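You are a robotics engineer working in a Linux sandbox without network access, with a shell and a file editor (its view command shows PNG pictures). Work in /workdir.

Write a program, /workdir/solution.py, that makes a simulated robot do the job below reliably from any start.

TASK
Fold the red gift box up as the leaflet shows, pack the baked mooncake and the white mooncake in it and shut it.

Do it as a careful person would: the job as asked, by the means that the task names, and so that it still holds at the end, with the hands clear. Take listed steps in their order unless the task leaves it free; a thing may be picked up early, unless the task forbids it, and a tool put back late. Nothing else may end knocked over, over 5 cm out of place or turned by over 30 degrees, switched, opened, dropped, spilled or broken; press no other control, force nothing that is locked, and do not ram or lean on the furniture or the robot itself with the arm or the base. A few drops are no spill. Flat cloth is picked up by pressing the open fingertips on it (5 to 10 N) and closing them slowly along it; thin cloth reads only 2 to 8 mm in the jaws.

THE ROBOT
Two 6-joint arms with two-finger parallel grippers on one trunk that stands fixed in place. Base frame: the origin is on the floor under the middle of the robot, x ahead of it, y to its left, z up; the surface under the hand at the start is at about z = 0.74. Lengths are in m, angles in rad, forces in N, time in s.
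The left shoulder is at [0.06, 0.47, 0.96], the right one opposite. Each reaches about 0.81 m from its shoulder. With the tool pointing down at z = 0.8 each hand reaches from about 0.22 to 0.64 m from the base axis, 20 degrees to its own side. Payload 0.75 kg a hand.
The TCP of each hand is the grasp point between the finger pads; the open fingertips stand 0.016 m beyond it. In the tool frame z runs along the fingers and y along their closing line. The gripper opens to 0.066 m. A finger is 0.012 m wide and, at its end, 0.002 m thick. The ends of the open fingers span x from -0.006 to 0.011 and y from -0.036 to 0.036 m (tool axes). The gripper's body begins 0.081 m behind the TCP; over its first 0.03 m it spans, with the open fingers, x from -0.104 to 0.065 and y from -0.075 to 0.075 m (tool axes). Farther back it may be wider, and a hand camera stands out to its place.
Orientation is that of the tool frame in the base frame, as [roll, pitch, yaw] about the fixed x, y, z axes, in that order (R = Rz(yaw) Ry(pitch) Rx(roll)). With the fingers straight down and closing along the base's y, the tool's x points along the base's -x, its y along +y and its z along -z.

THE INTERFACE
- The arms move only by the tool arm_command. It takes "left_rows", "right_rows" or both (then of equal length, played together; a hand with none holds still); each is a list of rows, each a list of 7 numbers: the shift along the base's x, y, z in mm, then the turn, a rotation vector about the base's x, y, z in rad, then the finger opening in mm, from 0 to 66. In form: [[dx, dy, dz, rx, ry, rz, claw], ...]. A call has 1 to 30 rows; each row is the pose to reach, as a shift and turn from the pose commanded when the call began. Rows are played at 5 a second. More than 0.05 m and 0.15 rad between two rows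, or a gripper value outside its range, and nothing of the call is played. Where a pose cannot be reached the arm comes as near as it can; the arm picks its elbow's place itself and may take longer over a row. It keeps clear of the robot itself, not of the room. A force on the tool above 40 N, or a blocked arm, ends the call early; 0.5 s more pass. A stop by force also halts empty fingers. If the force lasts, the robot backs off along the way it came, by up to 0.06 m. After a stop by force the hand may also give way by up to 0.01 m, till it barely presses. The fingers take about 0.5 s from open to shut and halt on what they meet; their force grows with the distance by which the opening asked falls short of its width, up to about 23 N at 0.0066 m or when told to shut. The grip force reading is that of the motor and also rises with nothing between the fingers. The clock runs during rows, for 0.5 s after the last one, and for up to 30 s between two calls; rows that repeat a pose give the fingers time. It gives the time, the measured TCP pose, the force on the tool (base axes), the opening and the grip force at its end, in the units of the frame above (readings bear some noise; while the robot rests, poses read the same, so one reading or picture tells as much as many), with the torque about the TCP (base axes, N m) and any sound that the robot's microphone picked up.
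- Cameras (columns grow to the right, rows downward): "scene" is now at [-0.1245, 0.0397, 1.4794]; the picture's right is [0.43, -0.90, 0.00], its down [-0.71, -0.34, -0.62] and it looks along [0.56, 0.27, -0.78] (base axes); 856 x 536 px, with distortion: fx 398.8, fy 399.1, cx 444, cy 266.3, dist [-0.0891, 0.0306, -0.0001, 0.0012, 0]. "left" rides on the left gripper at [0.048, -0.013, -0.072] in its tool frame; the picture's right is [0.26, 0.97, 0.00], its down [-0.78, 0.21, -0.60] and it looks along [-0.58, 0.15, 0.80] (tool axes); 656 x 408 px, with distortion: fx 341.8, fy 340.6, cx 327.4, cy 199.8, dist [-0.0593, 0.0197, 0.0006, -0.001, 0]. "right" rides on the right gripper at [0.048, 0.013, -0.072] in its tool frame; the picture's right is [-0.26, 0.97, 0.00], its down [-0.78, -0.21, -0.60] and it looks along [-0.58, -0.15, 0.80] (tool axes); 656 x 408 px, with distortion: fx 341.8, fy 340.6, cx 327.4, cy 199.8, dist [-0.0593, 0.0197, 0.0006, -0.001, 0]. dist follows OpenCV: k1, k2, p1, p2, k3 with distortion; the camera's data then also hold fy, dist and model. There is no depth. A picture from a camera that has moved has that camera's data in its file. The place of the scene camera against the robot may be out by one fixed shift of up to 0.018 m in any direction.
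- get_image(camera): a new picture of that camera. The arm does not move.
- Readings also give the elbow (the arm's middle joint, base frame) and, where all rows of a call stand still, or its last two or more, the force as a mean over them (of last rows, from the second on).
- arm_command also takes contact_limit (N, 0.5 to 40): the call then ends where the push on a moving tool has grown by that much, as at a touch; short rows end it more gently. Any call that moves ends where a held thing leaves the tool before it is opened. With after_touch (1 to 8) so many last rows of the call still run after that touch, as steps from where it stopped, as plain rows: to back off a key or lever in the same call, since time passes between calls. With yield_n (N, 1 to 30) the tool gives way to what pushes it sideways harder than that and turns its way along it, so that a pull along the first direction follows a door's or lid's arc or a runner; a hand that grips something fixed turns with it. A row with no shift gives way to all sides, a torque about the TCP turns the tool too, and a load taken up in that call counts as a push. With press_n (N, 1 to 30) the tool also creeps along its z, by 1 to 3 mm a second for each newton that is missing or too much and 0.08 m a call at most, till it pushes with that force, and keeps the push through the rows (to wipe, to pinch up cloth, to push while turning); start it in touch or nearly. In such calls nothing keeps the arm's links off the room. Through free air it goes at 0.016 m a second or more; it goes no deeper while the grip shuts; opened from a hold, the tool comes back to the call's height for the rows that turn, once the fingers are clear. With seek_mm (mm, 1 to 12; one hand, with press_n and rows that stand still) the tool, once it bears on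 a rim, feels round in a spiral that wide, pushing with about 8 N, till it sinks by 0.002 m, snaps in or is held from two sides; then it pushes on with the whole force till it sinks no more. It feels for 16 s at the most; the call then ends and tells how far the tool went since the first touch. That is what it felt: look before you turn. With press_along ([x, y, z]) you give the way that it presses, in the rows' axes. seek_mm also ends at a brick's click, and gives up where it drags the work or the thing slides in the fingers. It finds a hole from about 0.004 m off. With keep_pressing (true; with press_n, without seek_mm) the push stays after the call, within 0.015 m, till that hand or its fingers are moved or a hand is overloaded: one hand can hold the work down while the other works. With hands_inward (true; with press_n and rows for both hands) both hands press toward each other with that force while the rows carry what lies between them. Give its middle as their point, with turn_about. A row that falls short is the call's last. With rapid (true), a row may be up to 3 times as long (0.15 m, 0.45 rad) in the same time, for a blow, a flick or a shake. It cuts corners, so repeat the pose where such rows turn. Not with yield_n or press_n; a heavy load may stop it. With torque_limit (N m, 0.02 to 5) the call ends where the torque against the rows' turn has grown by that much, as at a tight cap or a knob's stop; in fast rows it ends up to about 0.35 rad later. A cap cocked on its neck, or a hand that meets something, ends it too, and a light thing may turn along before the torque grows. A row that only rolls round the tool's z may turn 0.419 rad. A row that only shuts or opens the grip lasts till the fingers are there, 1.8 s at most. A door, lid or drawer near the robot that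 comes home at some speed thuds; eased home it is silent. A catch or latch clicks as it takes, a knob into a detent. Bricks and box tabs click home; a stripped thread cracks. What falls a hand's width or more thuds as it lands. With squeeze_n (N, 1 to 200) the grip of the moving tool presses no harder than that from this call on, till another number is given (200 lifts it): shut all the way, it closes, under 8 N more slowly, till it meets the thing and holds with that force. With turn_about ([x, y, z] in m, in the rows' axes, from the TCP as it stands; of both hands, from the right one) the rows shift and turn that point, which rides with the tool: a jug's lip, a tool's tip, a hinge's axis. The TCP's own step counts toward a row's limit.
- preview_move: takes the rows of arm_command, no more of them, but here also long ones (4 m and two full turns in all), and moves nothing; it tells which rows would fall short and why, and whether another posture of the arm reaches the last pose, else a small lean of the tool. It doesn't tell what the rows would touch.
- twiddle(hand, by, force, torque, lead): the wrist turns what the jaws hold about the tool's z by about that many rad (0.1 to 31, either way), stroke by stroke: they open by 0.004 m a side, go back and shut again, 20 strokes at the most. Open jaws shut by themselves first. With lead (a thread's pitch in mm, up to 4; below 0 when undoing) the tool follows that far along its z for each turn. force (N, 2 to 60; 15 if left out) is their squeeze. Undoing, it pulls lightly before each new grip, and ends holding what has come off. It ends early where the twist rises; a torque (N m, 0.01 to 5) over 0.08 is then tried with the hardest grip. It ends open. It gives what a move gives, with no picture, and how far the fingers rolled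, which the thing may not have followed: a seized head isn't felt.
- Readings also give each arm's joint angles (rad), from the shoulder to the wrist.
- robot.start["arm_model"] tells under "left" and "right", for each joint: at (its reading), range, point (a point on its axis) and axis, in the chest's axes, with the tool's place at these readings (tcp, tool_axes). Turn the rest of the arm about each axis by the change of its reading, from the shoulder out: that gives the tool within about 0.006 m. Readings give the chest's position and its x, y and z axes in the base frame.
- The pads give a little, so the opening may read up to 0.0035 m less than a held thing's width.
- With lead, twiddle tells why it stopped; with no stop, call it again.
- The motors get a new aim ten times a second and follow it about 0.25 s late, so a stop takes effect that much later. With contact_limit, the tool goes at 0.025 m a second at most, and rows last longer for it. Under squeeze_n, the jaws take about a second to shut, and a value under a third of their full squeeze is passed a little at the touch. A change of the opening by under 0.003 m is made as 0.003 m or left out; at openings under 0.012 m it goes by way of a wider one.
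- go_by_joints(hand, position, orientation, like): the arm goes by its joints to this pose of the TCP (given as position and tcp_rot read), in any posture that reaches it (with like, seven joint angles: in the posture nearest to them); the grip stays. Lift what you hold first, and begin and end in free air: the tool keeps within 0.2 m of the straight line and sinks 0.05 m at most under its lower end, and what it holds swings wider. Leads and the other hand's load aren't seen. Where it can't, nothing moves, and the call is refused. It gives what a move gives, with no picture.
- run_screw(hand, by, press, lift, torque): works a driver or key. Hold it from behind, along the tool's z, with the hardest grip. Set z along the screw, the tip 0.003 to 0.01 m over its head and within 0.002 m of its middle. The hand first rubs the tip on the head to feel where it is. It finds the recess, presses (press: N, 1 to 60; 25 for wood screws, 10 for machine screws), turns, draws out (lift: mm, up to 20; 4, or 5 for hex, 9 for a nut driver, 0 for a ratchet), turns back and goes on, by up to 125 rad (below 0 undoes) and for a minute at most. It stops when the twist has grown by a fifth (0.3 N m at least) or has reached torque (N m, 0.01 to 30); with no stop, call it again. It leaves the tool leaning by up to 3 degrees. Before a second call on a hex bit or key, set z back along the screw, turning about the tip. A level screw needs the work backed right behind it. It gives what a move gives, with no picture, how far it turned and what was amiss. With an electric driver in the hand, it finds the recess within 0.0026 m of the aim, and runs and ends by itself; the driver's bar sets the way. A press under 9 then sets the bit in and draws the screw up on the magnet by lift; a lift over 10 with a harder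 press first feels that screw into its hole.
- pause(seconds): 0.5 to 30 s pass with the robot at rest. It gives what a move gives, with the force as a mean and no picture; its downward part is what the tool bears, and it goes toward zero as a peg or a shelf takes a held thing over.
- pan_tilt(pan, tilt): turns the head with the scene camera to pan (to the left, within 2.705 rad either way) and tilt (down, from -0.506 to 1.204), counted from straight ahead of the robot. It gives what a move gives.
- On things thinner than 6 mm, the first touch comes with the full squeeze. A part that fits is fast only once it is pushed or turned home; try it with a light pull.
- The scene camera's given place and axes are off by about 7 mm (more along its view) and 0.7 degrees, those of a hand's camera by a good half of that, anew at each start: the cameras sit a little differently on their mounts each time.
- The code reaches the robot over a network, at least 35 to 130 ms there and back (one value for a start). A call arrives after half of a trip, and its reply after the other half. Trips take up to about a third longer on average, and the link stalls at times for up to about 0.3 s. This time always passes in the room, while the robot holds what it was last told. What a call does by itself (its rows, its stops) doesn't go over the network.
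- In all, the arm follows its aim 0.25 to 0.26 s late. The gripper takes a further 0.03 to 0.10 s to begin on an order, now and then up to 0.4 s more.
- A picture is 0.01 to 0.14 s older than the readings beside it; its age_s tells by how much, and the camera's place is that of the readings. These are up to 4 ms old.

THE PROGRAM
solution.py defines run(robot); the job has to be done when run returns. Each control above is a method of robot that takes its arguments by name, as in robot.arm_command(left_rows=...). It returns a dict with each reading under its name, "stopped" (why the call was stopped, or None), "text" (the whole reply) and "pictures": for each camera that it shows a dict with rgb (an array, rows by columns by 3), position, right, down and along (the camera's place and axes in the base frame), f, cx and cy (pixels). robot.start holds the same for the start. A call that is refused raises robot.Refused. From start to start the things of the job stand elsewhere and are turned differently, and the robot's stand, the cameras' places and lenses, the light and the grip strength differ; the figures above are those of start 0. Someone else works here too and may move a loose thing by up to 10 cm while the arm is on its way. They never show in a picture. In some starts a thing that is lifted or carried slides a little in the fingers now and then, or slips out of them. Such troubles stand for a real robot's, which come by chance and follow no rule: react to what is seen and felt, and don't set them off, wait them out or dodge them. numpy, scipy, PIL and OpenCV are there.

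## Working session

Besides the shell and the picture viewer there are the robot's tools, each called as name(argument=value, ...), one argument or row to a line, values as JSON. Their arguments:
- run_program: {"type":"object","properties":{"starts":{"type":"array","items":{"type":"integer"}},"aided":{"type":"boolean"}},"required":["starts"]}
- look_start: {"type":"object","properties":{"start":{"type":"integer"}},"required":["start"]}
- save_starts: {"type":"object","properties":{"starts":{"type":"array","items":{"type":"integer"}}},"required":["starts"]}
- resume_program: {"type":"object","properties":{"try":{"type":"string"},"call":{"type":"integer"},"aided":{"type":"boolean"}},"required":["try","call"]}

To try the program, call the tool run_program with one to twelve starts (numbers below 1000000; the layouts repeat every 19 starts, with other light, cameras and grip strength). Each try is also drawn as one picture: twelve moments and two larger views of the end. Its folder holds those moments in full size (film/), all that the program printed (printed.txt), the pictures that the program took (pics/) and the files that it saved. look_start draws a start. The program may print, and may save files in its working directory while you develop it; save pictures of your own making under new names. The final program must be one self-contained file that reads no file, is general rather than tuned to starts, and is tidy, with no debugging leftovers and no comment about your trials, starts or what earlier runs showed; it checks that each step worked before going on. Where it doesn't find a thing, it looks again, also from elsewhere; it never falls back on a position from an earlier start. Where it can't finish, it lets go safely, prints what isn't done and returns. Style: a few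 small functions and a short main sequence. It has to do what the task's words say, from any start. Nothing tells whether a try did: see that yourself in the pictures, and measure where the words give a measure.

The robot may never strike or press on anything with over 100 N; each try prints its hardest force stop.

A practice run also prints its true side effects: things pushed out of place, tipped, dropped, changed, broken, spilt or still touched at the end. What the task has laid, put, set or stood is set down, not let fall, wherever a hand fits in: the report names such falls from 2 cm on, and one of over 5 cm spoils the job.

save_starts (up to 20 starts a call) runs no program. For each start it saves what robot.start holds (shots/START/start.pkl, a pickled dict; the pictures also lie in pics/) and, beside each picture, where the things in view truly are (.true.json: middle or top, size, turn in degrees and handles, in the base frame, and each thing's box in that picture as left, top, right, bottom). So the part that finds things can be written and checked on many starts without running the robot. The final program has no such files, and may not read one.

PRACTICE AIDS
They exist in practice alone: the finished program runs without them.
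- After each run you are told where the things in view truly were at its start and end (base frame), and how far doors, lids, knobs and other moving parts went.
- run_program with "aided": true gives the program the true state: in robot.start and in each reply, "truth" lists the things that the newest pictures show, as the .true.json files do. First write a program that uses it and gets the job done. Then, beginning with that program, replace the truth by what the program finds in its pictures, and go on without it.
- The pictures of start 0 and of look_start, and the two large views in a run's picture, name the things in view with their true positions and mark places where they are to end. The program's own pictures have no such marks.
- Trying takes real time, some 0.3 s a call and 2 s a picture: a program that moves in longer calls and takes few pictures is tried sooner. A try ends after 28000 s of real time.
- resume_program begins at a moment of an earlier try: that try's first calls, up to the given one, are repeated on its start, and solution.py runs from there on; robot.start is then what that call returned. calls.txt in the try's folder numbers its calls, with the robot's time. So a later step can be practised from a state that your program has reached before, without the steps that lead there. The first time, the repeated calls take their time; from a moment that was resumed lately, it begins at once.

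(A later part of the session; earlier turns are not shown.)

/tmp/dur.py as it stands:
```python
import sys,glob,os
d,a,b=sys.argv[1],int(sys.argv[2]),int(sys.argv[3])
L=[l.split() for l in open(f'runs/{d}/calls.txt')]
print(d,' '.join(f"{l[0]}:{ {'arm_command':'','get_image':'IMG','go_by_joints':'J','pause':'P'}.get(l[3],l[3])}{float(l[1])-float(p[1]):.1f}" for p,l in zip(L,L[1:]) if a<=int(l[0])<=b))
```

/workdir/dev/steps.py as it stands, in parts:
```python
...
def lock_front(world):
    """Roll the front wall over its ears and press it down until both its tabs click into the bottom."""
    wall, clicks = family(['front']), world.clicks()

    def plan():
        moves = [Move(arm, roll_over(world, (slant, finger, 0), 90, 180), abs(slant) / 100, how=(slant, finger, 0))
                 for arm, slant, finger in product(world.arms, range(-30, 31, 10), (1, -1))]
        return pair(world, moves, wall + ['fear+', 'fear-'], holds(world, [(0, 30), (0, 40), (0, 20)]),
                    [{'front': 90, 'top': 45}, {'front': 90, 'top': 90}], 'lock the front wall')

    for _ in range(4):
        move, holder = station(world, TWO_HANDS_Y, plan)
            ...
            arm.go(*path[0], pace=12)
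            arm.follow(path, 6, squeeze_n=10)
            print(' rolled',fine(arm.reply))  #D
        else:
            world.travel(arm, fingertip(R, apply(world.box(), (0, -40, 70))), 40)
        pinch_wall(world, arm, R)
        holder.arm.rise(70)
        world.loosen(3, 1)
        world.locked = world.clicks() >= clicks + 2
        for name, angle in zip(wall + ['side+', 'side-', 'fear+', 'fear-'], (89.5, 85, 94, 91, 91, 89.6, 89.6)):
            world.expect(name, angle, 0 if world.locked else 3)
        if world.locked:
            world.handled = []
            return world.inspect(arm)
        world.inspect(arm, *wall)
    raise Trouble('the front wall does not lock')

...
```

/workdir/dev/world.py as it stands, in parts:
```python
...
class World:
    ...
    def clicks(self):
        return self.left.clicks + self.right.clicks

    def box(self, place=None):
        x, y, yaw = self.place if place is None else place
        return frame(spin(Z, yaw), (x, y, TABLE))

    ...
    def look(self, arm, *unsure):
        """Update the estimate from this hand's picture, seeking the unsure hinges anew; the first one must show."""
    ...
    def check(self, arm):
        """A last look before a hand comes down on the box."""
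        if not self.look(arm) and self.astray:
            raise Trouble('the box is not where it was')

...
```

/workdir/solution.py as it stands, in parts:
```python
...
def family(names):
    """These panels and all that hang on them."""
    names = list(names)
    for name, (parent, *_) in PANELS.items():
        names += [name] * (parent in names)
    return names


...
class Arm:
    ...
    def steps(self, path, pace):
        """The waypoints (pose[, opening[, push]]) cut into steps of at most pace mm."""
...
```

```bash
cd /workdir; python3 /tmp/dur.py 124_start124 425 500; python3 /tmp/dur.py 124_start132 435 480; cat > /tmp/pick.py <<'E'
import sys,glob,cv2,numpy as np,os
ims=[]
for a in sys.argv[1:]:
    d,ns=a.split(':')
    for n in ns.split(','):
        f=glob.glob(f'runs/{d}/pics/{int(n):03d}_*.png')[0]
        im=cv2.resize(cv2.imread(f),(492,306),interpolation=cv2.INTER_AREA); cv2.putText(im,d[-3:]+' '+os.path.basename(f),(4,18),0,0.55,(0,255,255),2); ims.append(im)
while len(ims)%3: ims.append(ims[0]*0)
cv2.imwrite('/tmp/a.png',np.vstack([np.hstack(ims[i:i+3]) for i in range(0,len(ims),3)]))
E
ls runs/124_start124/pics/*.png | xargs -n1 basename | sed -n '75,120p' | tr '\n' ' '; cat runs/124_start124/printed.txt | tail; python3 /tmp/pick.py 124_start124:481,484,487,520,523,525,529,538 124_start132:471,474,495,497
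```

```text
124_start124 425:1.0 426:P3.6 427:2.2 428:1.2 429:1.2 430:4.4 431:1.8 432:IMG0.0 433:7.0 434:4.5 435:IMG0.1 436:3.5 437:2.2 438:IMG0.1 439:1.5 440:5.9 441:4.9 442:2.7 443:1.0 444:2.6 445:1.7 446:1.6 447:1.6 448:1.6 449:1.5 450:1.7 451:0.8 452:1.1 453:2.2 454:2.0 455:1.1 456:2.2 457:2.0 458:0.8 459:2.2 460:2.1 461:0.8 462:2.2 463:2.1 464:1.3 465:1.2 466:4.6 467:J0.8 468:1.7 469:J0.8 470:IMG0.1 471:32.3 472:IMG0.1 473:31.5 474:IMG0.1 475:27.8 476:4.5 477:IMG0.1 478:3.2 479:2.8 480:0.9 481:0.7 482:4.5 483:J0.9 484:J0.8 485:J0.8 486:IMG0.1 487:3.9 488:IMG0.1 489:9.9 490:IMG0.1 491:3.2 492:2.9 493:0.8 494:0.8 495:4.5 496:J0.9 497:J0.8 498:J0.8 499:IMG0.1 500:4.6
124_start132 435:1.9 436:0.8 437:3.2 438:1.3 439:1.0 440:5.8 441:J0.9 442:J0.8 443:2.4 444:J0.8 445:J0.8 446:IMG0.0 447:4.8 448:IMG0.0 449:35.8 450:3.0 451:IMG0.0 452:3.3 453:5.4 454:4.6 455:2.6 456:1.7 457:1.6 458:1.6 459:1.5 460:0.8 461:1.6 462:1.3 463:0.7 464:0.8 465:0.7 466:0.8 467:2.2 468:2.0 469:0.8 470:0.8 471:0.7 472:0.8 473:0.8 474:2.1 475:2.0 476:0.8 477:0.8 478:0.8 479:0.8 480:0.7
321_left.png 335_left.png 339_left.png 342_right.png 350_right.png 361_right.png 364_right.png 368_left.png 376_left.png 387_left.png 390_left.png 393_right.png 402_right.png 412_right.png 416_right.png 419_left.png 427_left.png 439_left.png 442_left.png 445_right.png 460_right.png 463_left.png 466_right.png 481_right.png 484_left.png 487_right.png 520_right.png 523_right.png 525_right.png 529_left.png 538_scene.png 540_left.png 542_left.png 551_scene.png 553_left.png 555_left.png 564_scene.png 566_left.png 568_left.png 577_scene.png 579_left.png 581_left.png 586_left.png 588_left.png 593_left.png 596_left.png Not done (the box is not where it was): lock_front, lift_edge wing+, lift_edge wing-, lift_edge flap, crease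 wing+, crease wing-, crease flap, raise_back, pack_cake baked, pack_cake white, shut_lid
```

View /tmp/a.png

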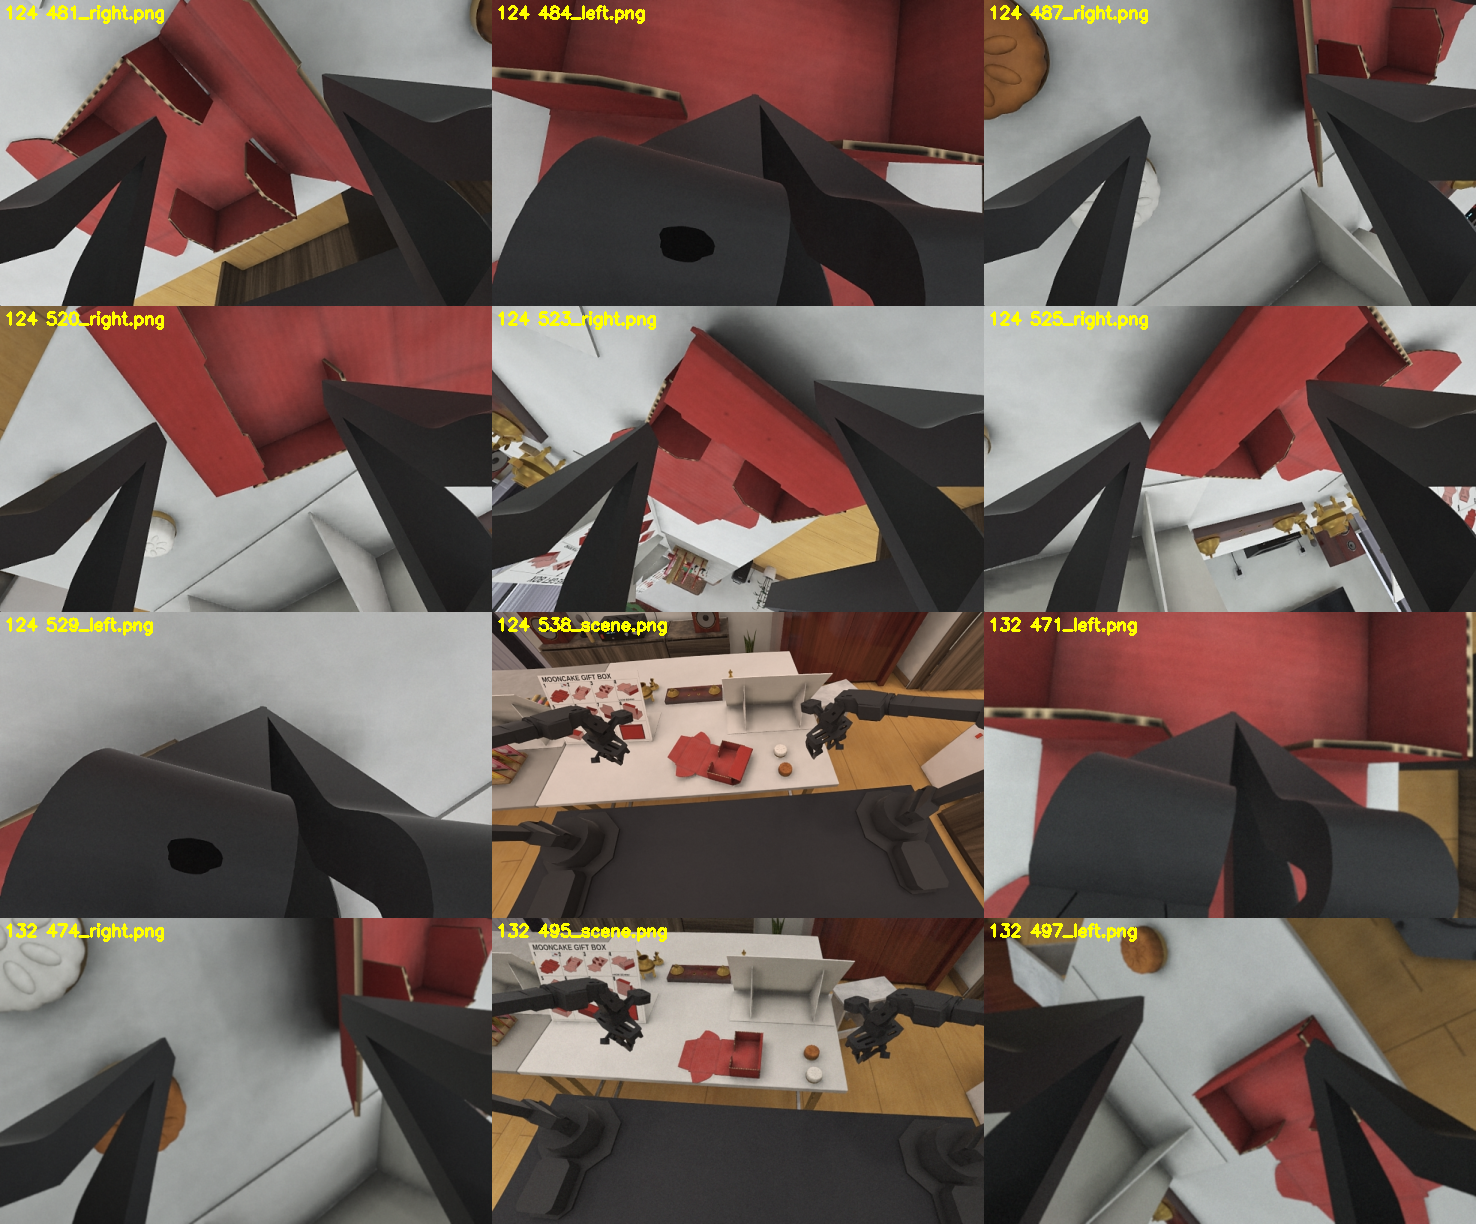

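save_starts(
  starts=[0],
)

```text
shots/0: start.pkl, pics/000_scene.true.json, pics/000_right.true.json, pics/000_left.true.json
```

```bash
cd /workdir; grep -n "def hold" -A32 dev/steps.py; grep -n "def station" -A32 dev/steps.py; grep -n "def pair" -A22 dev/steps.py; sed -n 1,3p runs/124_start124/calls.txt; python3 /tmp/dur.py 124_start125 425 470;  python3 /tmp/dur.py 124_start132 405 446; python3 /tmp/dur.py 124_start124 405 440; cat dev/mk.sh dev/final.sh dev/callno.sh
```

```text
32:def holds(world, spots, tilts=(15, 30, 40, 47)):
33-    """Ways of pressing the card down at one of these spots."""
34-    moves = []
35-    for arm, (rank, spot) in product(world.arms, enumerate(spots)):
36-        point = apply(world.box(), (*spot, CARD)[:3])
37-        home = bearing(SHOULDER[arm.side] - point)
38-        for azimuth, tilt in product(home + np.array([-50, -25, 0, 25, 50]), tilts):
39-            moves.append(Move(arm, [(fingertip(lean(azimuth, tilt, azimuth + 90), point), 0)], 0.05 * rank, point=point))
40-    return moves
41-
42-
43-def pair(world, moves, spare, holders, bends, what):
44-    """The best of these moves together with a way for the other hand to hold the box, clear of the card as it bends."""
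45-    obstacles = np.vstack([world.obstacles(changed=bend) for bend in [()] + bends] + [cake + 1.3 * CAKE for cake in world.cakes.values()])
46-    pairs = []
47-    usable = {arm: world.rank([holder for holder in holders if holder.arm is not arm], obstacles) for arm in world.arms}
48-    for move in world.rank([move for move in moves if usable[move.arm]], world.obstacles(spare))[:30]:
49-        if pairs and move.cost + move.penalty > pairs[0][0]:
50-            break
51-        swept = np.vstack([hull(T, gap, 8) for T, gap, *_ in move.path[::len(move.path) // 9 + 1]])
52-        for holder in world.rank(usable[move.arm], np.vstack([obstacles, swept]))[:1]:
53-            lever = abs(np.cross(holder.point - move.point, move.line)[2]) if hasattr(move, 'line') else 0
54-            pairs.append((move.cost + move.penalty + 0.7 * holder.cost ** 2 + holder.penalty + lever / 100, move, holder))
55-            pairs.sort(key=lambda pair: pair[0])
56-    if not pairs:
57-        raise Trouble(f'no room to {what}')
58-    return pairs[0][1:]
59-
60-
61:def hold(world, move, force=15):
62-    T, gap = move.path[0]
63-    world.travel(move.arm, raised(T, 25), gap)
64-    world.check(move.arm)
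65-    move.arm.follow([(T,), (T, gap, -Z * force)], 7)
66-    world.loosen(2, 1)
67-
68-
69-def skim(world, move, force, pace):
70-    """Press the fingertips down, draw them along the move's path at the height where they touched, and lift them."""
71-    arm = move.arm
72-    world.park(arm.other)
73-    hold(world, move, force)
74-    touch = (arm.pose() - arm.aim)[2, 3]
75-    arm.follow([(raised(T, touch), 0, -force * Z) for T, _ in move.path[1:]], pace)
76-    lag = (arm.aim - arm.pose())[:3, 3] * (1, 1, 0)
77-    SKIM[:]=arm.side[0],'touch %.1f'%touch,'lag',lag[:2],'dz %.1f'%(arm.pose()-arm.aim)[2,3],'F',np.array(arm.reply[arm.side+'_wrist_force']).round(),'reach %.0f'%np.hypot(*(arm.aim[:3,3]-SHOULDER[arm.side])[:2])  #D
78-    arm.follow([(frame(p=lag) @ arm.aim, None, -force * Z), (frame(p=lag / 2) @ arm.aim,)], 7)
79-    arm.rise(75)
80-
81-
82-def placed(places, points):
83-    """Points of the box's frame as they lie with the box at each of these places (x, y, yaw)."""
84-    x, y, z = np.transpose(points)
85-    flat = (x + 1j * y) * np.exp(1j * places[:, 2:]) + places[:, :1] + 1j * places[:, 1:2]
86-    return np.stack([flat.real, flat.imag, TABLE + z + 0 * flat.real], -1)
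87-
88-
89-def crowding(world, places):
90-    """How far the box would stray from the free part of the table at each of these places."""
91-    points = placed(places, carry(fold(world.angles), OUTLINE[0][::5], OUTLINE[1][::5]))
92-    room = np.min([world.beyond(points) - 24, points[..., 0] - 120]
93-                  + [np.linalg.norm((points - cake)[..., :2], axis=2) - CAKE_RADIUS - 15 for cake in world.cakes.values()], (0, 2))
233:def station(world, y, plan):
234-    """Slide the box to this distance to the left, and on from there till the hands have room; gives their moves."""
235-    def awkward(place):
236-        with world.supposing(place), suppress(Trouble):
237-            return max(move.cost for move in plan())
238-        return 2
239-
240-    slide(world, y)
241-    for bearable in (0.9, 0.96, 1):
242-        with suppress(Trouble):
243-            moves = plan()
244-            if max(move.cost for move in moves) < bearable:
245-                NOTE('', *moves)  #D
246-                return moves
247-        places = world.place + sorted(product((0, -14, 14, 21, -28, 28), (0, -28, 28, -56, 56), [0]), key=np.linalg.norm)[1:]
248-        crowds, costs = np.maximum(crowding(world, places) - 16, 0) / 100 + (places[:, 0] < world.edge + 80), []
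249-        for i in crowds.argsort(kind='stable')[:(crowds < 0.2).sum()]:
250-            costs.append((awkward(places[i]) + crowds[i], *places[i]))
251-            if min(costs)[0] < 0.78 + crowds[i]:
252-                break
253-        if costs and min(costs)[0] < awkward(world.place) - 0.05:
254-            drag(world, np.array(min(costs)[1:]))
255-    return plan()
256-
257-
258-def best(world, moves, obstacles, what):
259-    moves = world.rank(moves, obstacles)
260-    if not moves:
261-        raise Trouble(f'no room to {what}')
262-    return moves[0]
263-
264-
265-def on_flap(hinge, length, how, angle, gap=66, bite=0.0):
43:def pair(world, moves, spare, holders, bends, what):
44-    """The best of these moves together with a way for the other hand to hold the box, clear of the card as it bends."""
45-    obstacles = np.vstack([world.obstacles(changed=bend) for bend in [()] + bends] + [cake + 1.3 * CAKE for cake in world.cakes.values()])
46-    pairs = []
47-    usable = {arm: world.rank([holder for holder in holders if holder.arm is not arm], obstacles) for arm in world.arms}
48-    for move in world.rank([move for move in moves if usable[move.arm]], world.obstacles(spare))[:30]:
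49-        if pairs and move.cost + move.penalty > pairs[0][0]:
50-            break
51-        swept = np.vstack([hull(T, gap, 8) for T, gap, *_ in move.path[::len(move.path) // 9 + 1]])
52-        for holder in world.rank(usable[move.arm], np.vstack([obstacles, swept]))[:1]:
53-            lever = abs(np.cross(holder.point - move.point, move.line)[2]) if hasattr(move, 'line') else 0
54-            pairs.append((move.cost + move.penalty + 0.7 * holder.cost ** 2 + holder.penalty + lever / 100, move, holder))
55-            pairs.sort(key=lambda pair: pair[0])
56-    if not pairs:
57-        raise Trouble(f'no room to {what}')
58-    return pairs[0][1:]
59-
60-
61-def hold(world, move, force=15):
62-    T, gap = move.path[0]
63-    world.travel(move.arm, raised(T, 25), gap)
64-    world.check(move.arm)
65-    move.arm.follow([(T,), (T, gap, -Z * force)], 7)
1 1.5 s go_by_joints
2 3.5 s go_by_joints
3 3.6 s get_image
124_start125 425:6.5 426:1.8 427:P2.6 428:3.7 429:1.2 430:IMG0.1 431:2.4 432:1.5 433:4.6 434:P2.7 435:2.9 436:1.2 437:1.2 438:4.7 439:2.1 440:IMG0.1 441:4.9 442:IMG0.1 443:6.0 444:4.3 445:IMG0.2 446:2.6 447:2.1 448:IMG0.1 449:1.9 450:0.9 451:0.9 452:0.9 453:1.0 454:5.9 455:2.3 456:P3.6 457:2.3 458:1.2 459:1.3 460:4.4 461:1.9 462:IMG0.1 463:5.8 464:4.5 465:IMG0.2 466:2.3 467:2.1 468:IMG0.1 469:1.7 470:5.9
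124_start132 405:1.9 406:IMG0.1 407:1.4 408:0.7 409:0.8 410:0.8 411:0.7 412:5.9 413:2.2 414:P3.5 415:2.2 416:1.2 417:1.2 418:4.4 419:1.4 420:IMG0.0 421:4.1 422:4.4 423:IMG0.1 424:3.1 425:2.0 426:IMG0.1 427:1.5 428:6.0 429:5.0 430:2.4 431:2.6 432:1.2 433:1.7 434:1.6 435:1.9 436:0.8 437:3.2 438:1.3 439:1.0 440:5.8 441:J0.9 442:J0.8 443:2.4 444:J0.8 445:J0.8 446:IMG0.0
124_start124 405:2.7 406:P3.6 407:2.2 408:1.2 409:1.2 410:5.0 411:1.8 412:IMG0.3 413:5.2 414:4.2 415:IMG0.1 416:2.8 417:5.3 418:IMG0.1 419:1.4 420:0.8 421:1.0 422:0.7 423:0.9 424:5.9 425:1.0 426:P3.6 427:2.2 428:1.2 429:1.2 430:4.4 431:1.8 432:IMG0.0 433:7.0 434:4.5 435:IMG0.1 436:3.5 437:2.2 438:IMG0.1 439:1.5 440:5.9
#!/bin/bash
# mk.sh ['python line'] : the dev build, with that line appended
cd /workdir/dev; (cat geom.py box.py vis.py find.py arm.py world.py steps.py cakes.py main.py show.py dbg.py; echo "$1") > ../solution.py
#!/bin/bash
# the final build: no debugging lines
cd /workdir/dev; cat head.txt geom.py box.py vis.py find.py arm.py world.py steps.py cakes.py main.py | grep -v '#D$' > ../solution.py
#!/bin/bash
# callno.sh RUNDIR STEP : the call at which that step begins
d=/workdir/runs/$1; t=$(grep -E "^== $2 " $d/log.txt | sed 's/.* t=\([0-9]*\).*/\1/'); awk -v t=$t '$4=="pause" && ($2-t)^2<1.2 {print}' $d/calls.txt
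```

```bash
cd /workdir; diff <(sed -n '/^def pinch_wall/,/^def lock_front/p' final_118.py) <(sed -n '/^def pinch_wall/,/^def lock_front/p' final_122.py); diff <(sed -n '/^def pinch_wall/,/^def lid_angles/p' final_122.py) <(sed -n '/^def pinch_wall/,/^def lid_angles/p' final_124.py); cat dev/dbg.py | head -80
```

```text
2c2
<     """Squeeze the foot of the inner wall out to the slots, rocking the hand to ease the tabs along and in."""
---
>     """Squeeze the foot of the inner wall out to the slots, rocking the hand to ease the tabs along; then press them home."""
9a10
>     wall = apply(inv(world.box()) @ arm.pose(), TIP)[1]        # the box may have come along with the fingers
12,16c13,19
<     top = fingertip(R, apply(world.box(), (0, -46, 54)))
<     arm.go(raised(top, 10), 0)
<     arm.settle()
<     arm.follow([(top,), (top, 0, -24 * Z), (top, 0, -24 * Z)], 6)
<     arm.rise(40)
---
>     for inward in (4, 1):
>         top = fingertip(R, apply(world.box(), (0, wall + inward, 54)))
>         arm.go(raised(top, 10), 0)
>         arm.settle()
>         arm.follow([(top,), (top, 0, -24 * Z), (top, 0, -24 * Z)], 6)
>         arm.rise(12)
>     arm.rise(28)
13c13
<     for inward in (4, 1):
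---
>     for inward in (7, 4, 1, -2):
import pickle,time
np.set_printoptions(precision=1,suppress=True,linewidth=200)
NAMES={'front wall':'front','wall top':'top','inner wall':'inner','back wall':'back','lid':'lid','lid flap':'flap'}
for a_,b_ in (('right','+'),('left','-')):
    NAMES.update({a_+' side':'side'+b_,a_+' front ear':'fear'+b_,a_+' back ear':'bear'+b_,a_+' lid wing':'wing'+b_})
def truth(o):
    t={x['name'].replace('red gift box','').strip():x for x in o.get('truth') or []}
    return {NAMES[k]:v['now'] for k,v in t.items() if 'now' in v and k in NAMES}, t.get('')
def astr(a): return ' '.join(f'{k}={v:.0f}' for k,v in sorted(a.items()) if abs(v)>1.5 and not (a.get('top',0)>80 and a.get('inner',0)>84 and k[:3] in ('fro','top','inn','sid','fea','bea','win') and -7<v-90<(11 if k[0]=='w' else 7)))
def tstr(o):
    a,b=truth(o)
    return astr(a)+(f" box {np.array(b['centre'])*1000} {b['yaw']:.0f} t{b['tilt']}" if b else '')
NPIC=[0]; SKIM=[]
def DEBUG(w,arm,view,box,fit,spread=None,unsure=()):
    NPIC[0]+=1
    pickle.dump((view.picture,box,spread,dict(w.angles),dict(w.doubt),unsure,truth(arm.reply)[0]),open(f'look{NPIC[0]:03d}.pkl','wb'))
    if fit is None: print('look',NPIC[0],'none mis %.2f'%w.misfit); return
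    if fit.share<0.75 or w.misfit>0.04: print('look',NPIC[0],arm.side[0],'n',fit.count,'share %.2f mis %.2f'%(fit.share,w.misfit),'step',fit.step[:3],np.degrees(fit.step[3:]),astr(fit.angles))
    cv2.imwrite(f'look{NPIC[0]:03d}.jpg',draw(view,fit.box,fit.angles,fit.info,1,str(NPIC[0]))[...,::-1])
def tip(side,gap): return np.array([3.7,side*gap/2,16.3])
def rep(w,arm,tag='',s=1):
    B=inv(w.box()); T=B@arm.pose(); A=B@arm.aim
    print(tag,arm.side[0],'tip',apply(T,tip(s,arm.opening)),'err',T[:3,3]-A[:3,3],'gap %.0f'%arm.opening,'F',np.array(arm.reply[arm.side+'_wrist_force']),'|',tstr(arm.reply))
def save(w,name='w.pkl'):
    pickle.dump(({k:v for k,v in w.__dict__.items() if k not in('robot','left','right','place','arms','lens')},[{k:v for k,v in a.__dict__.items() if k not in('robot','reply','error','lens','other')} for a in (w.left,w.right)]),open(name,'wb'))
def load(robot,path):
    w=World(robot); d,arms=pickle.load(open(path,'rb')); d.pop('spare',0); w.state[:]=d.pop('state'); w.__dict__.update(d)
    for a,d in zip((w.left,w.right),arms): a.lost=False; a.__dict__.update(d)
    w.locked=w.locked or FIRST>10
    return w
def start_from_truth(robot):
    w=World(robot); b=truth(robot.start)[1]
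    w.place[:]=b['centre'][0]*1000,b['centre'][1]*1000,np.radians(b['yaw']); w.loosen(3,1)
    return w
def NOTE(what,*moves):
    t='  plan '+what
    for m in moves:
        R=m.path[0][0][:3,:3]
        t+=' | %s cost %.2f tilt %.0f az %.0f cam %.0f'%(m.arm.side[0],m.cost,np.degrees(np.arccos(-R[2,2])),np.degrees(np.arctan2(-R[1,2],-R[0,2])),np.degrees(np.arctan2(R[1,0],R[0,0])))
    print(t)
EDGES=[195,295,195,245,295,195,245,295,295,245,245,245,295,295,245,295,295,245,295]
RIGHTS=[-350,-300,-350,-400,-250,-300,-300,-250,-250,-300,-400,-400,-250,-250,-350,-450,-450,-400,-250]
def SOUND(arm):
    t=[l for l in arm.reply['text'].split('\n') if any(k in l.lower() for k in ('sound','click','heard','microphone'))]
    if t: print('SOUND',t,[k for k in arm.reply if 'sound' in k or 'hear' in k])
    return t
def DEBUGPIC(view):
    NPIC[0]+=1
    pickle.dump((view.picture,view.pose),open(f'pic{NPIC[0]:03d}.pkl','wb'))
def fine(o,names=('front','top','inner','fear+','fear-','side+','side-')):
    a=truth(o)[0]; s=' '.join(f'{k}={a[k]:.1f}' for k in names if k in a)
    if all(k in a for k in ('front','top','inner')): s+=' tab %s'%apply(fold(a)['inner'],(45,-161.8,CARD/2))[1:].round(2).tolist()
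    return s
def CAKE_TRUTH(o,name):
    return next((np.array(x['centre'])*1000 for x in o.get('truth') or [] if x['name']==name+' mooncake'),None)
FIRST,LAST,STATE=0,99,None
def BEGIN(w):
    return (load(w.robot,STATE),FIRST) if STATE else (w,0)
def MARK(w,i):
    save(w,f'w{i}.pkl'); t=w.robot.pause(seconds=0.5+i/100)['time_s']
    print('==',i,STEPS[i][0].__name__,*STEPS[i][1:],'t=%.0f'%t,'cpu %.0f'%time.process_time(),'wall %.0f'%(time.time()-T0))
    return i<=LAST
T0=time.time()
_run=run
def run(robot):
    if STATE: robot.start['pictures']={s:robot.get_image(camera=s)['pictures'][s] for s in ('left','right')}
    _run(robot)

import builtins,sys
def print(*a,**k):
    if 'fake' in sys.argv[0]: return builtins.print(*a,**k)
    with open('log.txt','a') as f: builtins.print(*a,file=f,**k)
    if a and str(a[0]).startswith(('TROUBLE','shut','Not done')): builtins.print(' '.join(map(str,a))[:130])

FAULTS={'rate':0,'dice':None,'calm':0}
def INJECT(arm):
    f=FAULTS
    if not f['rate']: return
    if f['dice'] is None: f['dice']=np.random.default_rng(int(abs(arm.robot.start['left_position'][0])*1e4+abs(arm.robot.start['right_position'][1])*1e6))
    f['calm']-=1
```

```bash
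cd /workdir; python3 /tmp/pick.py 124_start124:540,542,553,555,579,581,586,588,593; grep -n "def misfit" -A16 dev/*.py | grep -v old; sed -n 95,232p dev/steps.py | grep -n "hold(\|skim(\|^def \|holds(" 
```

```text
dev/find.py:26:def misfit(view, box, angles):
dev/find.py-27-    """The share of the picture that is red where this box (in the camera's frame) is not, or the other way round."""
dev/find.py-28-    rows, columns = np.mgrid[6:view.red.shape[0]:8, 6:view.red.shape[1]:8].reshape(2, -1)
dev/find.py-29-    rays, eye = view.rays(np.c_[columns, rows]) @ box[:3, :3], inv(box)[:3, 3]
dev/find.py-30-    points = eye + rays * (eye[2] / np.maximum(-rays[:, 2:], 0.1))
dev/find.py-31-    red, near = view.red[rows, columns], np.linalg.norm(points, axis=1) < 260
dev/find.py-33-
dev/find.py-34-
dev/find.py-35-def roundness(view, centres):
dev/find.py-36-    """How well the picture shows the outline of a cake that stands at each of these places, from -1 to 1."""
dev/find.py-37-    out = np.array([rot(Z, angle) @ X for angle in range(0, 360, 12)])
dev/find.py-38-    eye = view.pose[:3, 3]
dev/find.py-39-    foot, top = (eye + (centres[:, None] + radius * out + height * Z - eye)
dev/find.py-40-                 * ((eye[2] - TABLE) / (eye[2] - centres[:, 2] - height))[:, None, None] for radius, height in ((27.5, 1.5), (25.5, 28)))
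dev/find.py-41-    rim = np.where(((foot - top) * out).sum(2, keepdims=True) > 0, foot, top)
dev/find.py-42-    across, along = (np.linalg.norm(view.sample(view.log, view.project(rim + step)) - view.sample(view.log, view.project(rim - step)), axis=2)
3:def berths(world, wish):
11:def haul(world, goal):
39:def drag(world, goal):
45:    moves = [move for move in world.rank(holds(world, spots, (0, 15, 30, 42)), world.obstacles())
51:    skim(world, move, 13, 12)
58:def swung(places, pivot, turn):
65:def shoves(world, place, spot, pivot, turn):
81:def shove(world, move, spot, pivot, turn):
83:    skim(world, move, 4, 8)
91:def turn_box(world, wish, askew):
119:def slide(world, y):
```

View /tmp/a.png

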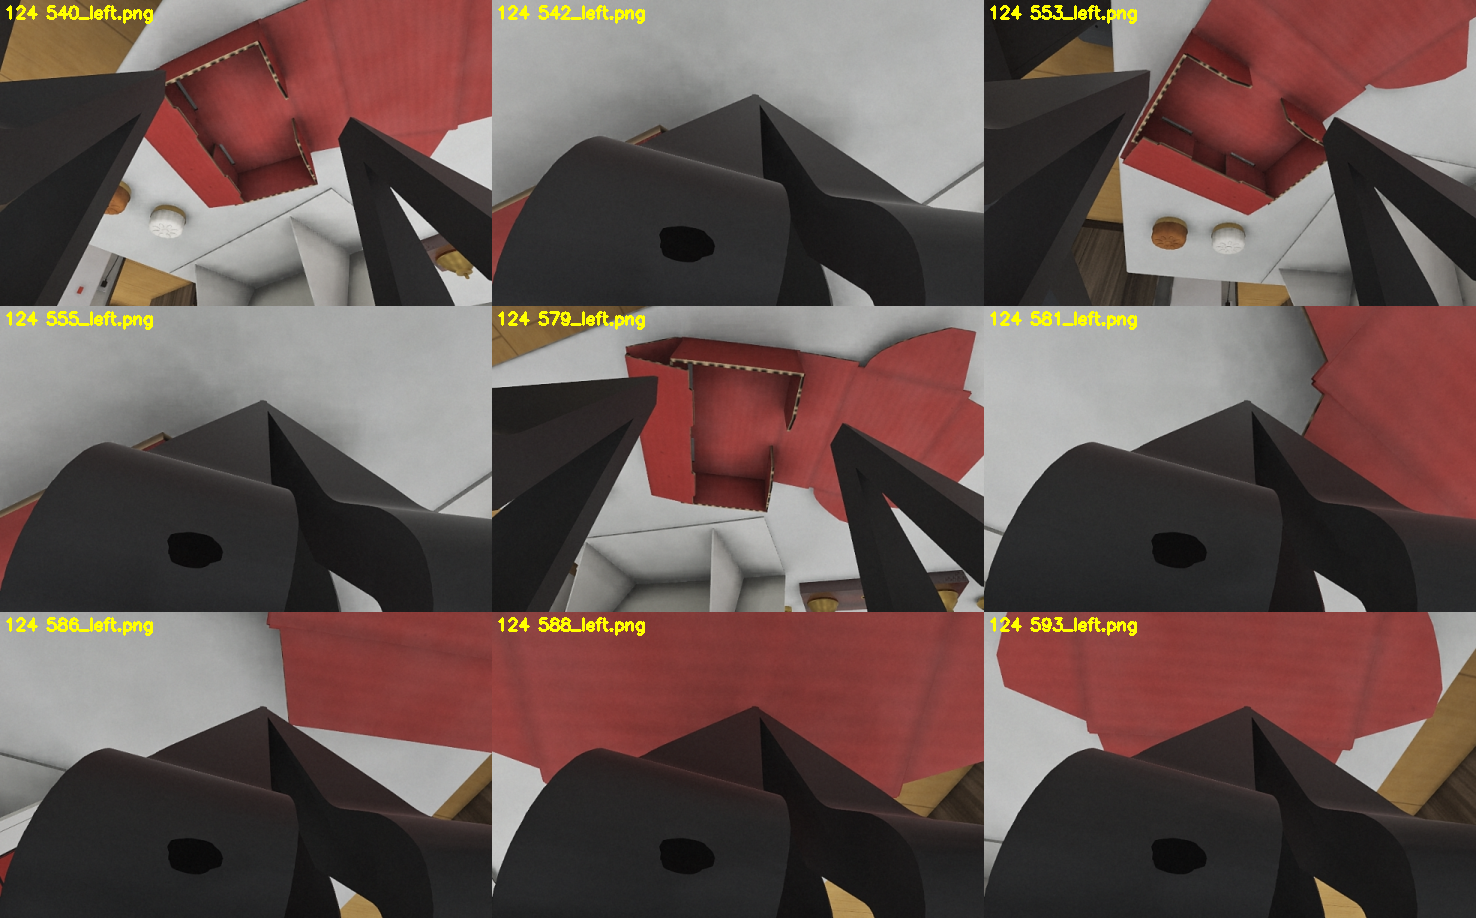

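```bash
cd /workdir; python3 - <<'E'
import re
def sub(f,a,b):
    s=open(f).read(); assert s.count(a)==1,(f,a,s.count(a)); open(f,'w').write(s.replace(a,b))
sub('dev/steps.py',"for inward in (7, 4, 1, -2):","for inward in (4, 1):")
sub('dev/steps.py',"    wall, clicks = family(['front']), world.clicks()\n","    wall = family(['front'])\n    if not world.mishaps:                  # clicks heard before a mishap still count\n        world.left.clicks = world.right.clicks = 0\n")
sub('dev/steps.py',"world.locked = world.clicks() >= clicks + 2","world.locked = world.clicks() >= 2")
sub('dev/world.py','''        """A last look before a hand comes down on the box."""
        if not self.look(arm) and self.astray:''','''        """A last look before a hand comes down on the box; where it fails, repeated surveys count for more."""
        if not self.look(arm) and self.astray and self.mishaps < 2:''')
E
grep -n "clicks" dev/*.py | grep -v '#D' | grep -v fake; dev/final.sh; python3 -c "import solution"; python3 /tmp/chk.py | grep -v 'unused local'; diff solution.py final_124.py; cp solution.py final_125.py; cp -r dev dev_bak_125
```

```text
dev/arm.py:99:        self.clicks = 0                    # heard while it moved
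dev/arm.py:184:        self.clicks += str(reply.get('heard')).count('click')
dev/steps.py:532:    if not world.mishaps:                  # clicks heard before a mishap still count
dev/steps.py:533:        world.left.clicks = world.right.clicks = 0
dev/steps.py:559:        world.locked = world.clicks() >= 2
dev/world.py:39:    def clicks(self):
dev/world.py:40:        return self.left.clicks + self.right.clicks
unused globals {'run'}
stored never read set()
813,814c813,814
<         """A last look before a hand comes down on the box; where it fails, repeated surveys count for more."""
<         if not self.look(arm) and self.astray and self.mishaps < 2:
---
>         """A last look before a hand comes down on the box."""
>         if not self.look(arm) and self.astray:
1488c1488
<     for inward in (4, 1):
---
>     for inward in (7, 4, 1, -2):
1499,1501c1499
<     wall = family(['front'])
<     if not world.mishaps:                  # clicks heard before a mishap still count
<         world.left.clicks = world.right.clicks = 0
---
>     wall, clicks = family(['front']), world.clicks()
1526c1524
<         world.locked = world.clicks() >= 2
---
>         world.locked = world.clicks() >= clicks + 2
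```

run_program(
  starts=[140,141,142,143,144,145,146,147,148,149,150,151],
  aided=false,
)

```text
start 140: the program ran to its end; ended at 1510 s after 714 calls; force stops 0; side effects: none; picture: runs/126_start140/film.png
truly, at the start (base frame, m): red gift box middle [0.468, 0.355, 0.741], turned -105.0 degrees; baked mooncake middle [0.485, 0.03, 0.755], turned -172.0 degrees; red gift box inside top [0.47, 0.355, 0.743], turned -105.0 degrees; white mooncake middle [0.378, -0.022, 0.755], turned 160.0 degrees; red gift box inner wall middle [0.339, 0.391, 0.741], turned to -0.0 degrees (shut 90.0, open 0.0); red gift box wall top middle [0.366, 0.383, 0.741], turned to -0.0 degrees (shut 90.0, open 0.0); red gift box right front ear middle [0.365, 0.273, 0.741], turned to -0.0 degrees (shut 90.0, open 0.0); red gift box front wall middle [0.394, 0.376, 0.741], turned to -0.0 degrees (shut 90.0, open 0.0); red gift box right side middle [0.44, 0.252, 0.741], turned to -0.0 degrees (shut 90.0, open 0.0); red gift box left front ear middle [0.422, 0.479, 0.741], turned to -0.0 degrees (shut 90.0, open 0.0); red gift box left side middle [0.497, 0.458, 0.741], turned to -0.0 degrees (shut 90.0, open 0.0); red gift box right back ear middle [0.514, 0.232, 0.741], turned to 0.0 degrees (shut 90.0, open 0.0); red gift box back wall middle [0.543, 0.334, 0.741], turned to -0.0 degrees (shut 90.0, open 0.0); red gift box left back ear middle [0.571, 0.438, 0.741], turned to 0.0 degrees (shut 90.0, open 0.0); red gift box right lid wing middle [0.589, 0.224, 0.741], turned to 0.0 degrees (shut 90.0, open 0.0); red gift box lid middle [0.612, 0.315, 0.741], turned to -0.0 degrees (shut 90.0, open 0.0)
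truly, at the end (base frame, m): red gift box middle [0.404, -0.076, 0.741], turned -2.0 degrees; red gift box wall top middle [0.402, -0.124, 0.793], turned to 90.3 degrees (shut 90.0, open 0.0); red gift box front wall middle [0.402, -0.127, 0.767], turned to 89.4 degrees (shut 90.0, open 0.0); red gift box inner wall middle [0.402, -0.12, 0.767], turned to 88.9 degrees (shut 90.0, open 0.0); red gift box lid flap middle [0.402, -0.116, 0.767], turned to 84.8 degrees (shut 90.0, open 0.0); red gift box left side middle [0.322, -0.073, 0.767], turned to 90.4 degrees (shut 90.0, open 0.0); red gift box left lid wing middle [0.328, -0.068, 0.773], turned to 94.3 degrees (shut 90.0, open 0.0); red gift box lid middle [0.404, -0.069, 0.79], turned to 94.9 degrees (shut 90.0, open 0.0); red gift box left back ear middle [0.353, -0.025, 0.767], turned to 89.5 degrees (shut 90.0, open 0.0); red gift box right lid wing middle [0.479, -0.073, 0.773], turned to 96.0 degrees (shut 90.0, open 0.0); red gift box back wall middle [0.405, -0.023, 0.767], turned to 87.7 degrees (shut 90.0, open 0.0); red gift box right side middle [0.485, -0.078, 0.767], turned to 90.5 degrees (shut 90.0, open 0.0); red gift box right back ear middle [0.458, -0.029, 0.767], turned to 89.5 degrees (shut 90.0, open 0.0)
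truly, parts that move: red gift box inner wall turns from 90 (shut) to 0 (open) degrees: -0 at the start, -1.3 to 109 on the way, 88.9 at the end; red gift box wall top turns from 90 (shut) to 0 (open) degrees: -0 at the start, -0.1 to 98.4 on the way, 90.3 at the end; red gift box right front ear turns from 90 (shut) to 0 (open) degrees: -0 at the start, -77 to 167.5 on the way, 89.6 at the end; red gift box front wall turns from 90 (shut) to 0 (open) degrees: -0 at the start, -0.2 to 90.6 on the way, 89.4 at the end; red gift box right side turns from 90 (shut) to 0 (open) degrees: -0 at the start, -0.1 to 160.5 on the way, 90.5 at the end; red gift box left front ear turns from 90 (shut) to 0 (open) degrees: -0 at the start, -72.5 to 167.2 on the way, 89.6 at the end; red gift box left side turns from 90 (shut) to 0 (open) degrees: -0 at the start, -0 to 159.1 on the way, 90.4 at the end; red gift box right back ear turns from 90 (shut) to 0 (open) degrees: 0 at the start, -76.9 to 168.1 on the way, 89.5 at the end

start 141: the program ran to its end; ended at 1352 s after 665 calls; force stops 0; side effects: none; picture: runs/126_start141/film.png
truly, at the start (base frame, m): red gift box middle [0.427, 0.29, 0.741], turned -62.0 degrees; baked mooncake middle [0.453, 0.065, 0.755], turned -141.0 degrees; red gift box inside top [0.429, 0.291, 0.743], turned -62.0 degrees; white mooncake middle [0.368, -0.044, 0.755], turned -163.0 degrees; red gift box left front ear middle [0.308, 0.348, 0.741], turned to -0.0 degrees (shut 90.0, open 0.0); red gift box front wall middle [0.359, 0.253, 0.741], turned to -0.0 degrees (shut 90.0, open 0.0); red gift box wall top middle [0.334, 0.24, 0.741], turned to -0.0 degrees (shut 90.0, open 0.0); red gift box left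 side middle [0.377, 0.384, 0.741], turned to -0.0 degrees (shut 90.0, open 0.0); red gift box inner wall middle [0.308, 0.226, 0.741], turned to -0.0 degrees (shut 90.0, open 0.0); red gift box left back ear middle [0.445, 0.42, 0.741], turned to 0.0 degrees (shut 90.0, open 0.0); red gift box back wall middle [0.495, 0.326, 0.741], turned to -0.0 degrees (shut 90.0, open 0.0); red gift box right front ear middle [0.409, 0.159, 0.741], turned to -0.0 degrees (shut 90.0, open 0.0); red gift box right side middle [0.478, 0.195, 0.741], turned to -0.0 degrees (shut 90.0, open 0.0); red gift box left lid wing middle [0.517, 0.444, 0.741], turned to 0.0 degrees (shut 90.0, open 0.0); red gift box right back ear middle [0.545, 0.231, 0.741], turned to 0.0 degrees (shut 90.0, open 0.0); red gift box lid middle [0.559, 0.36, 0.741], turned to -0.0 degrees (shut 90.0, open 0.0)
truly, at the end (base frame, m): red gift box middle [0.405, -0.066, 0.741], turned 2.0 degrees; red gift box wall top middle [0.406, -0.115, 0.793], turned to 88.7 degrees (shut 90.0, open 0.0); red gift box front wall middle [0.406, -0.118, 0.767], turned to 89.4 degrees (shut 90.0, open 0.0); red gift box inner wall middle [0.406, -0.111, 0.767], turned to 90.5 degrees (shut 90.0, open 0.0); red gift box lid flap middle [0.406, -0.106, 0.77], turned to 86.6 degrees (shut 90.0, open 0.0); red gift box left side middle [0.323, -0.069, 0.767], turned to 90.5 degrees (shut 90.0, open 0.0); red gift box left lid wing middle [0.328, -0.064, 0.774], turned to 91.2 degrees (shut 90.0, open 0.0); red gift box lid middle [0.405, -0.059, 0.792], turned to 93.1 degrees (shut 90.0, open 0.0); red gift box left back ear middle [0.35, -0.019, 0.767], turned to 89.5 degrees (shut 90.0, open 0.0); red gift box right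 lid wing middle [0.479, -0.059, 0.775], turned to 97.5 degrees (shut 90.0, open 0.0); red gift box back wall middle [0.403, -0.014, 0.767], turned to 87.6 degrees (shut 90.0, open 0.0); red gift box right side middle [0.486, -0.064, 0.767], turned to 90.5 degrees (shut 90.0, open 0.0)
truly, parts that move: red gift box left front ear turns from 90 (shut) to 0 (open) degrees: -0 at the start, -73.3 to 163.6 on the way, 89.6 at the end; red gift box front wall turns from 90 (shut) to 0 (open) degrees: -0 at the start, -0.2 to 90.6 on the way, 89.4 at the end; red gift box wall top turns from 90 (shut) to 0 (open) degrees: -0 at the start, -0 to 98.4 on the way, 88.7 at the end; red gift box left side turns from 90 (shut) to 0 (open) degrees: -0 at the start, -0 to 159.4 on the way, 90.5 at the end; red gift box inner wall turns from 90 (shut) to 0 (open) degrees: -0 at the start, -1.3 to 109.2 on the way, 90.5 at the end; red gift box left back ear turns from 90 (shut) to 0 (open) degrees: 0 at the start, -73.3 to 161.8 on the way, 89.5 at the end; red gift box back wall turns from 90 (shut) to 0 (open) degrees: -0 at the start, -0.6 to 90.5 on the way, 87.6 at the end; red gift box right front ear turns from 90 (shut) to 0 (open) degrees: -0 at the start, -68.2 to 165.9 on the way, 89.6 at the end

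start 142: the program ran to its end; ended at 1622 s after 761 calls; force stops 0; side effects: none; picture: runs/126_start142/film.png
truly, at the start (base frame, m): red gift box middle [0.409, 0.222, 0.741], turned 85.0 degrees; baked mooncake middle [0.407, -0.109, 0.755], turned -19.0 degrees; red gift box inside top [0.408, 0.222, 0.743], turned 85.0 degrees; white mooncake middle [0.473, 0.053, 0.755], turned 23.0 degrees; red gift box right side middle [0.419, 0.329, 0.741], turned to -0.0 degrees (shut 90.0, open 0.0); red gift box right front ear middle [0.496, 0.322, 0.741], turned to -0.0 degrees (shut 90.0, open 0.0); red gift box right back ear middle [0.342, 0.335, 0.741], turned to 0.0 degrees (shut 90.0, open 0.0); red gift box front wall middle [0.486, 0.215, 0.741], turned to -0.0 degrees (shut 90.0, open 0.0); red gift box right lid wing middle [0.266, 0.329, 0.741], turned to 0.0 degrees (shut 90.0, open 0.0); red gift box wall top middle [0.515, 0.213, 0.741], turned to -0.0 degrees (shut 90.0, open 0.0); red gift box back wall middle [0.332, 0.229, 0.741], turned to -0.0 degrees (shut 90.0, open 0.0); red gift box inner wall middle [0.543, 0.21, 0.741], turned to -0.0 degrees (shut 90.0, open 0.0); red gift box lid middle [0.261, 0.235, 0.741], turned to -0.0 degrees (shut 90.0, open 0.0); gift box leaflet middle [0.629, 0.662, 0.873], turned -91.0 degrees; red gift box left side middle [0.4, 0.115, 0.741], turned to -0.0 degrees (shut 90.0, open 0.0); red gift box left front ear middle [0.477, 0.109, 0.741], turned to -0.0 degrees (shut 90.0, open 0.0)
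truly, at the end (base frame, m): red gift box middle [0.4, -0.073, 0.741], turned 0.0 degrees; red gift box wall top middle [0.399, -0.121, 0.793], turned to 87.7 degrees (shut 90.0, open 0.0); red gift box front wall middle [0.399, -0.125, 0.767], turned to 89.4 degrees (shut 90.0, open 0.0); red gift box inner wall middle [0.399, -0.117, 0.768], turned to 91.5 degrees (shut 90.0, open 0.0); red gift box lid flap middle [0.4, -0.113, 0.765], turned to 83.4 degrees (shut 90.0, open 0.0); red gift box left side middle [0.318, -0.072, 0.767], turned to 90.4 degrees (shut 90.0, open 0.0); red gift box left lid wing middle [0.323, -0.067, 0.772], turned to 92.0 degrees (shut 90.0, open 0.0); red gift box lid middle [0.4, -0.066, 0.789], turned to 96.3 degrees (shut 90.0, open 0.0); red gift box left back ear middle [0.347, -0.024, 0.767], turned to 89.5 degrees (shut 90.0, open 0.0); red gift box right lid wing middle [0.475, -0.067, 0.772], turned to 97.2 degrees (shut 90.0, open 0.0); red gift box back wall middle [0.4, -0.02, 0.767], turned to 87.8 degrees (shut 90.0, open 0.0); red gift box right side middle [0.481, -0.073, 0.767], turned to 90.5 degrees (shut 90.0, open 0.0); altar set leaflet middle [0.641, -0.08, 0.873], turned 90.0 degrees
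truly, parts that move: red gift box right side turns from 90 (shut) to 0 (open) degrees: -0 at the start, -0 to 160.8 on the way, 90.5 at the end; red gift box right front ear turns from 90 (shut) to 0 (open) degrees: -0 at the start, -77.7 to 166.4 on the way, 89.6 at the end; red gift box right back ear turns from 90 (shut) to 0 (open) degrees: 0 at the start, -77.7 to 168.5 on the way, 89.5 at the end; red gift box front wall turns from 90 (shut) to 0 (open) degrees: -0 at the start, -0.2 to 90.6 on the way, 89.4 at the end; red gift box right lid wing turns from 90 (shut) to 0 (open) degrees: 0 at the start, 0 to 172 on the way, 97.2 at the end; red gift box wall top turns from 90 (shut) to 0 (open) degrees: -0 at the start, -0.1 to 98.3 on the way, 87.7 at the end; red gift box back wall turns from 90 (shut) to 0 (open) degrees: -0 at the start, -0.2 to 90.6 on the way, 87.8 at the end; red gift box inner wall turns from 90 (shut) to 0 (open) degrees: -0 at the start, -1.4 to 108.8 on the way, 91.5 at the end

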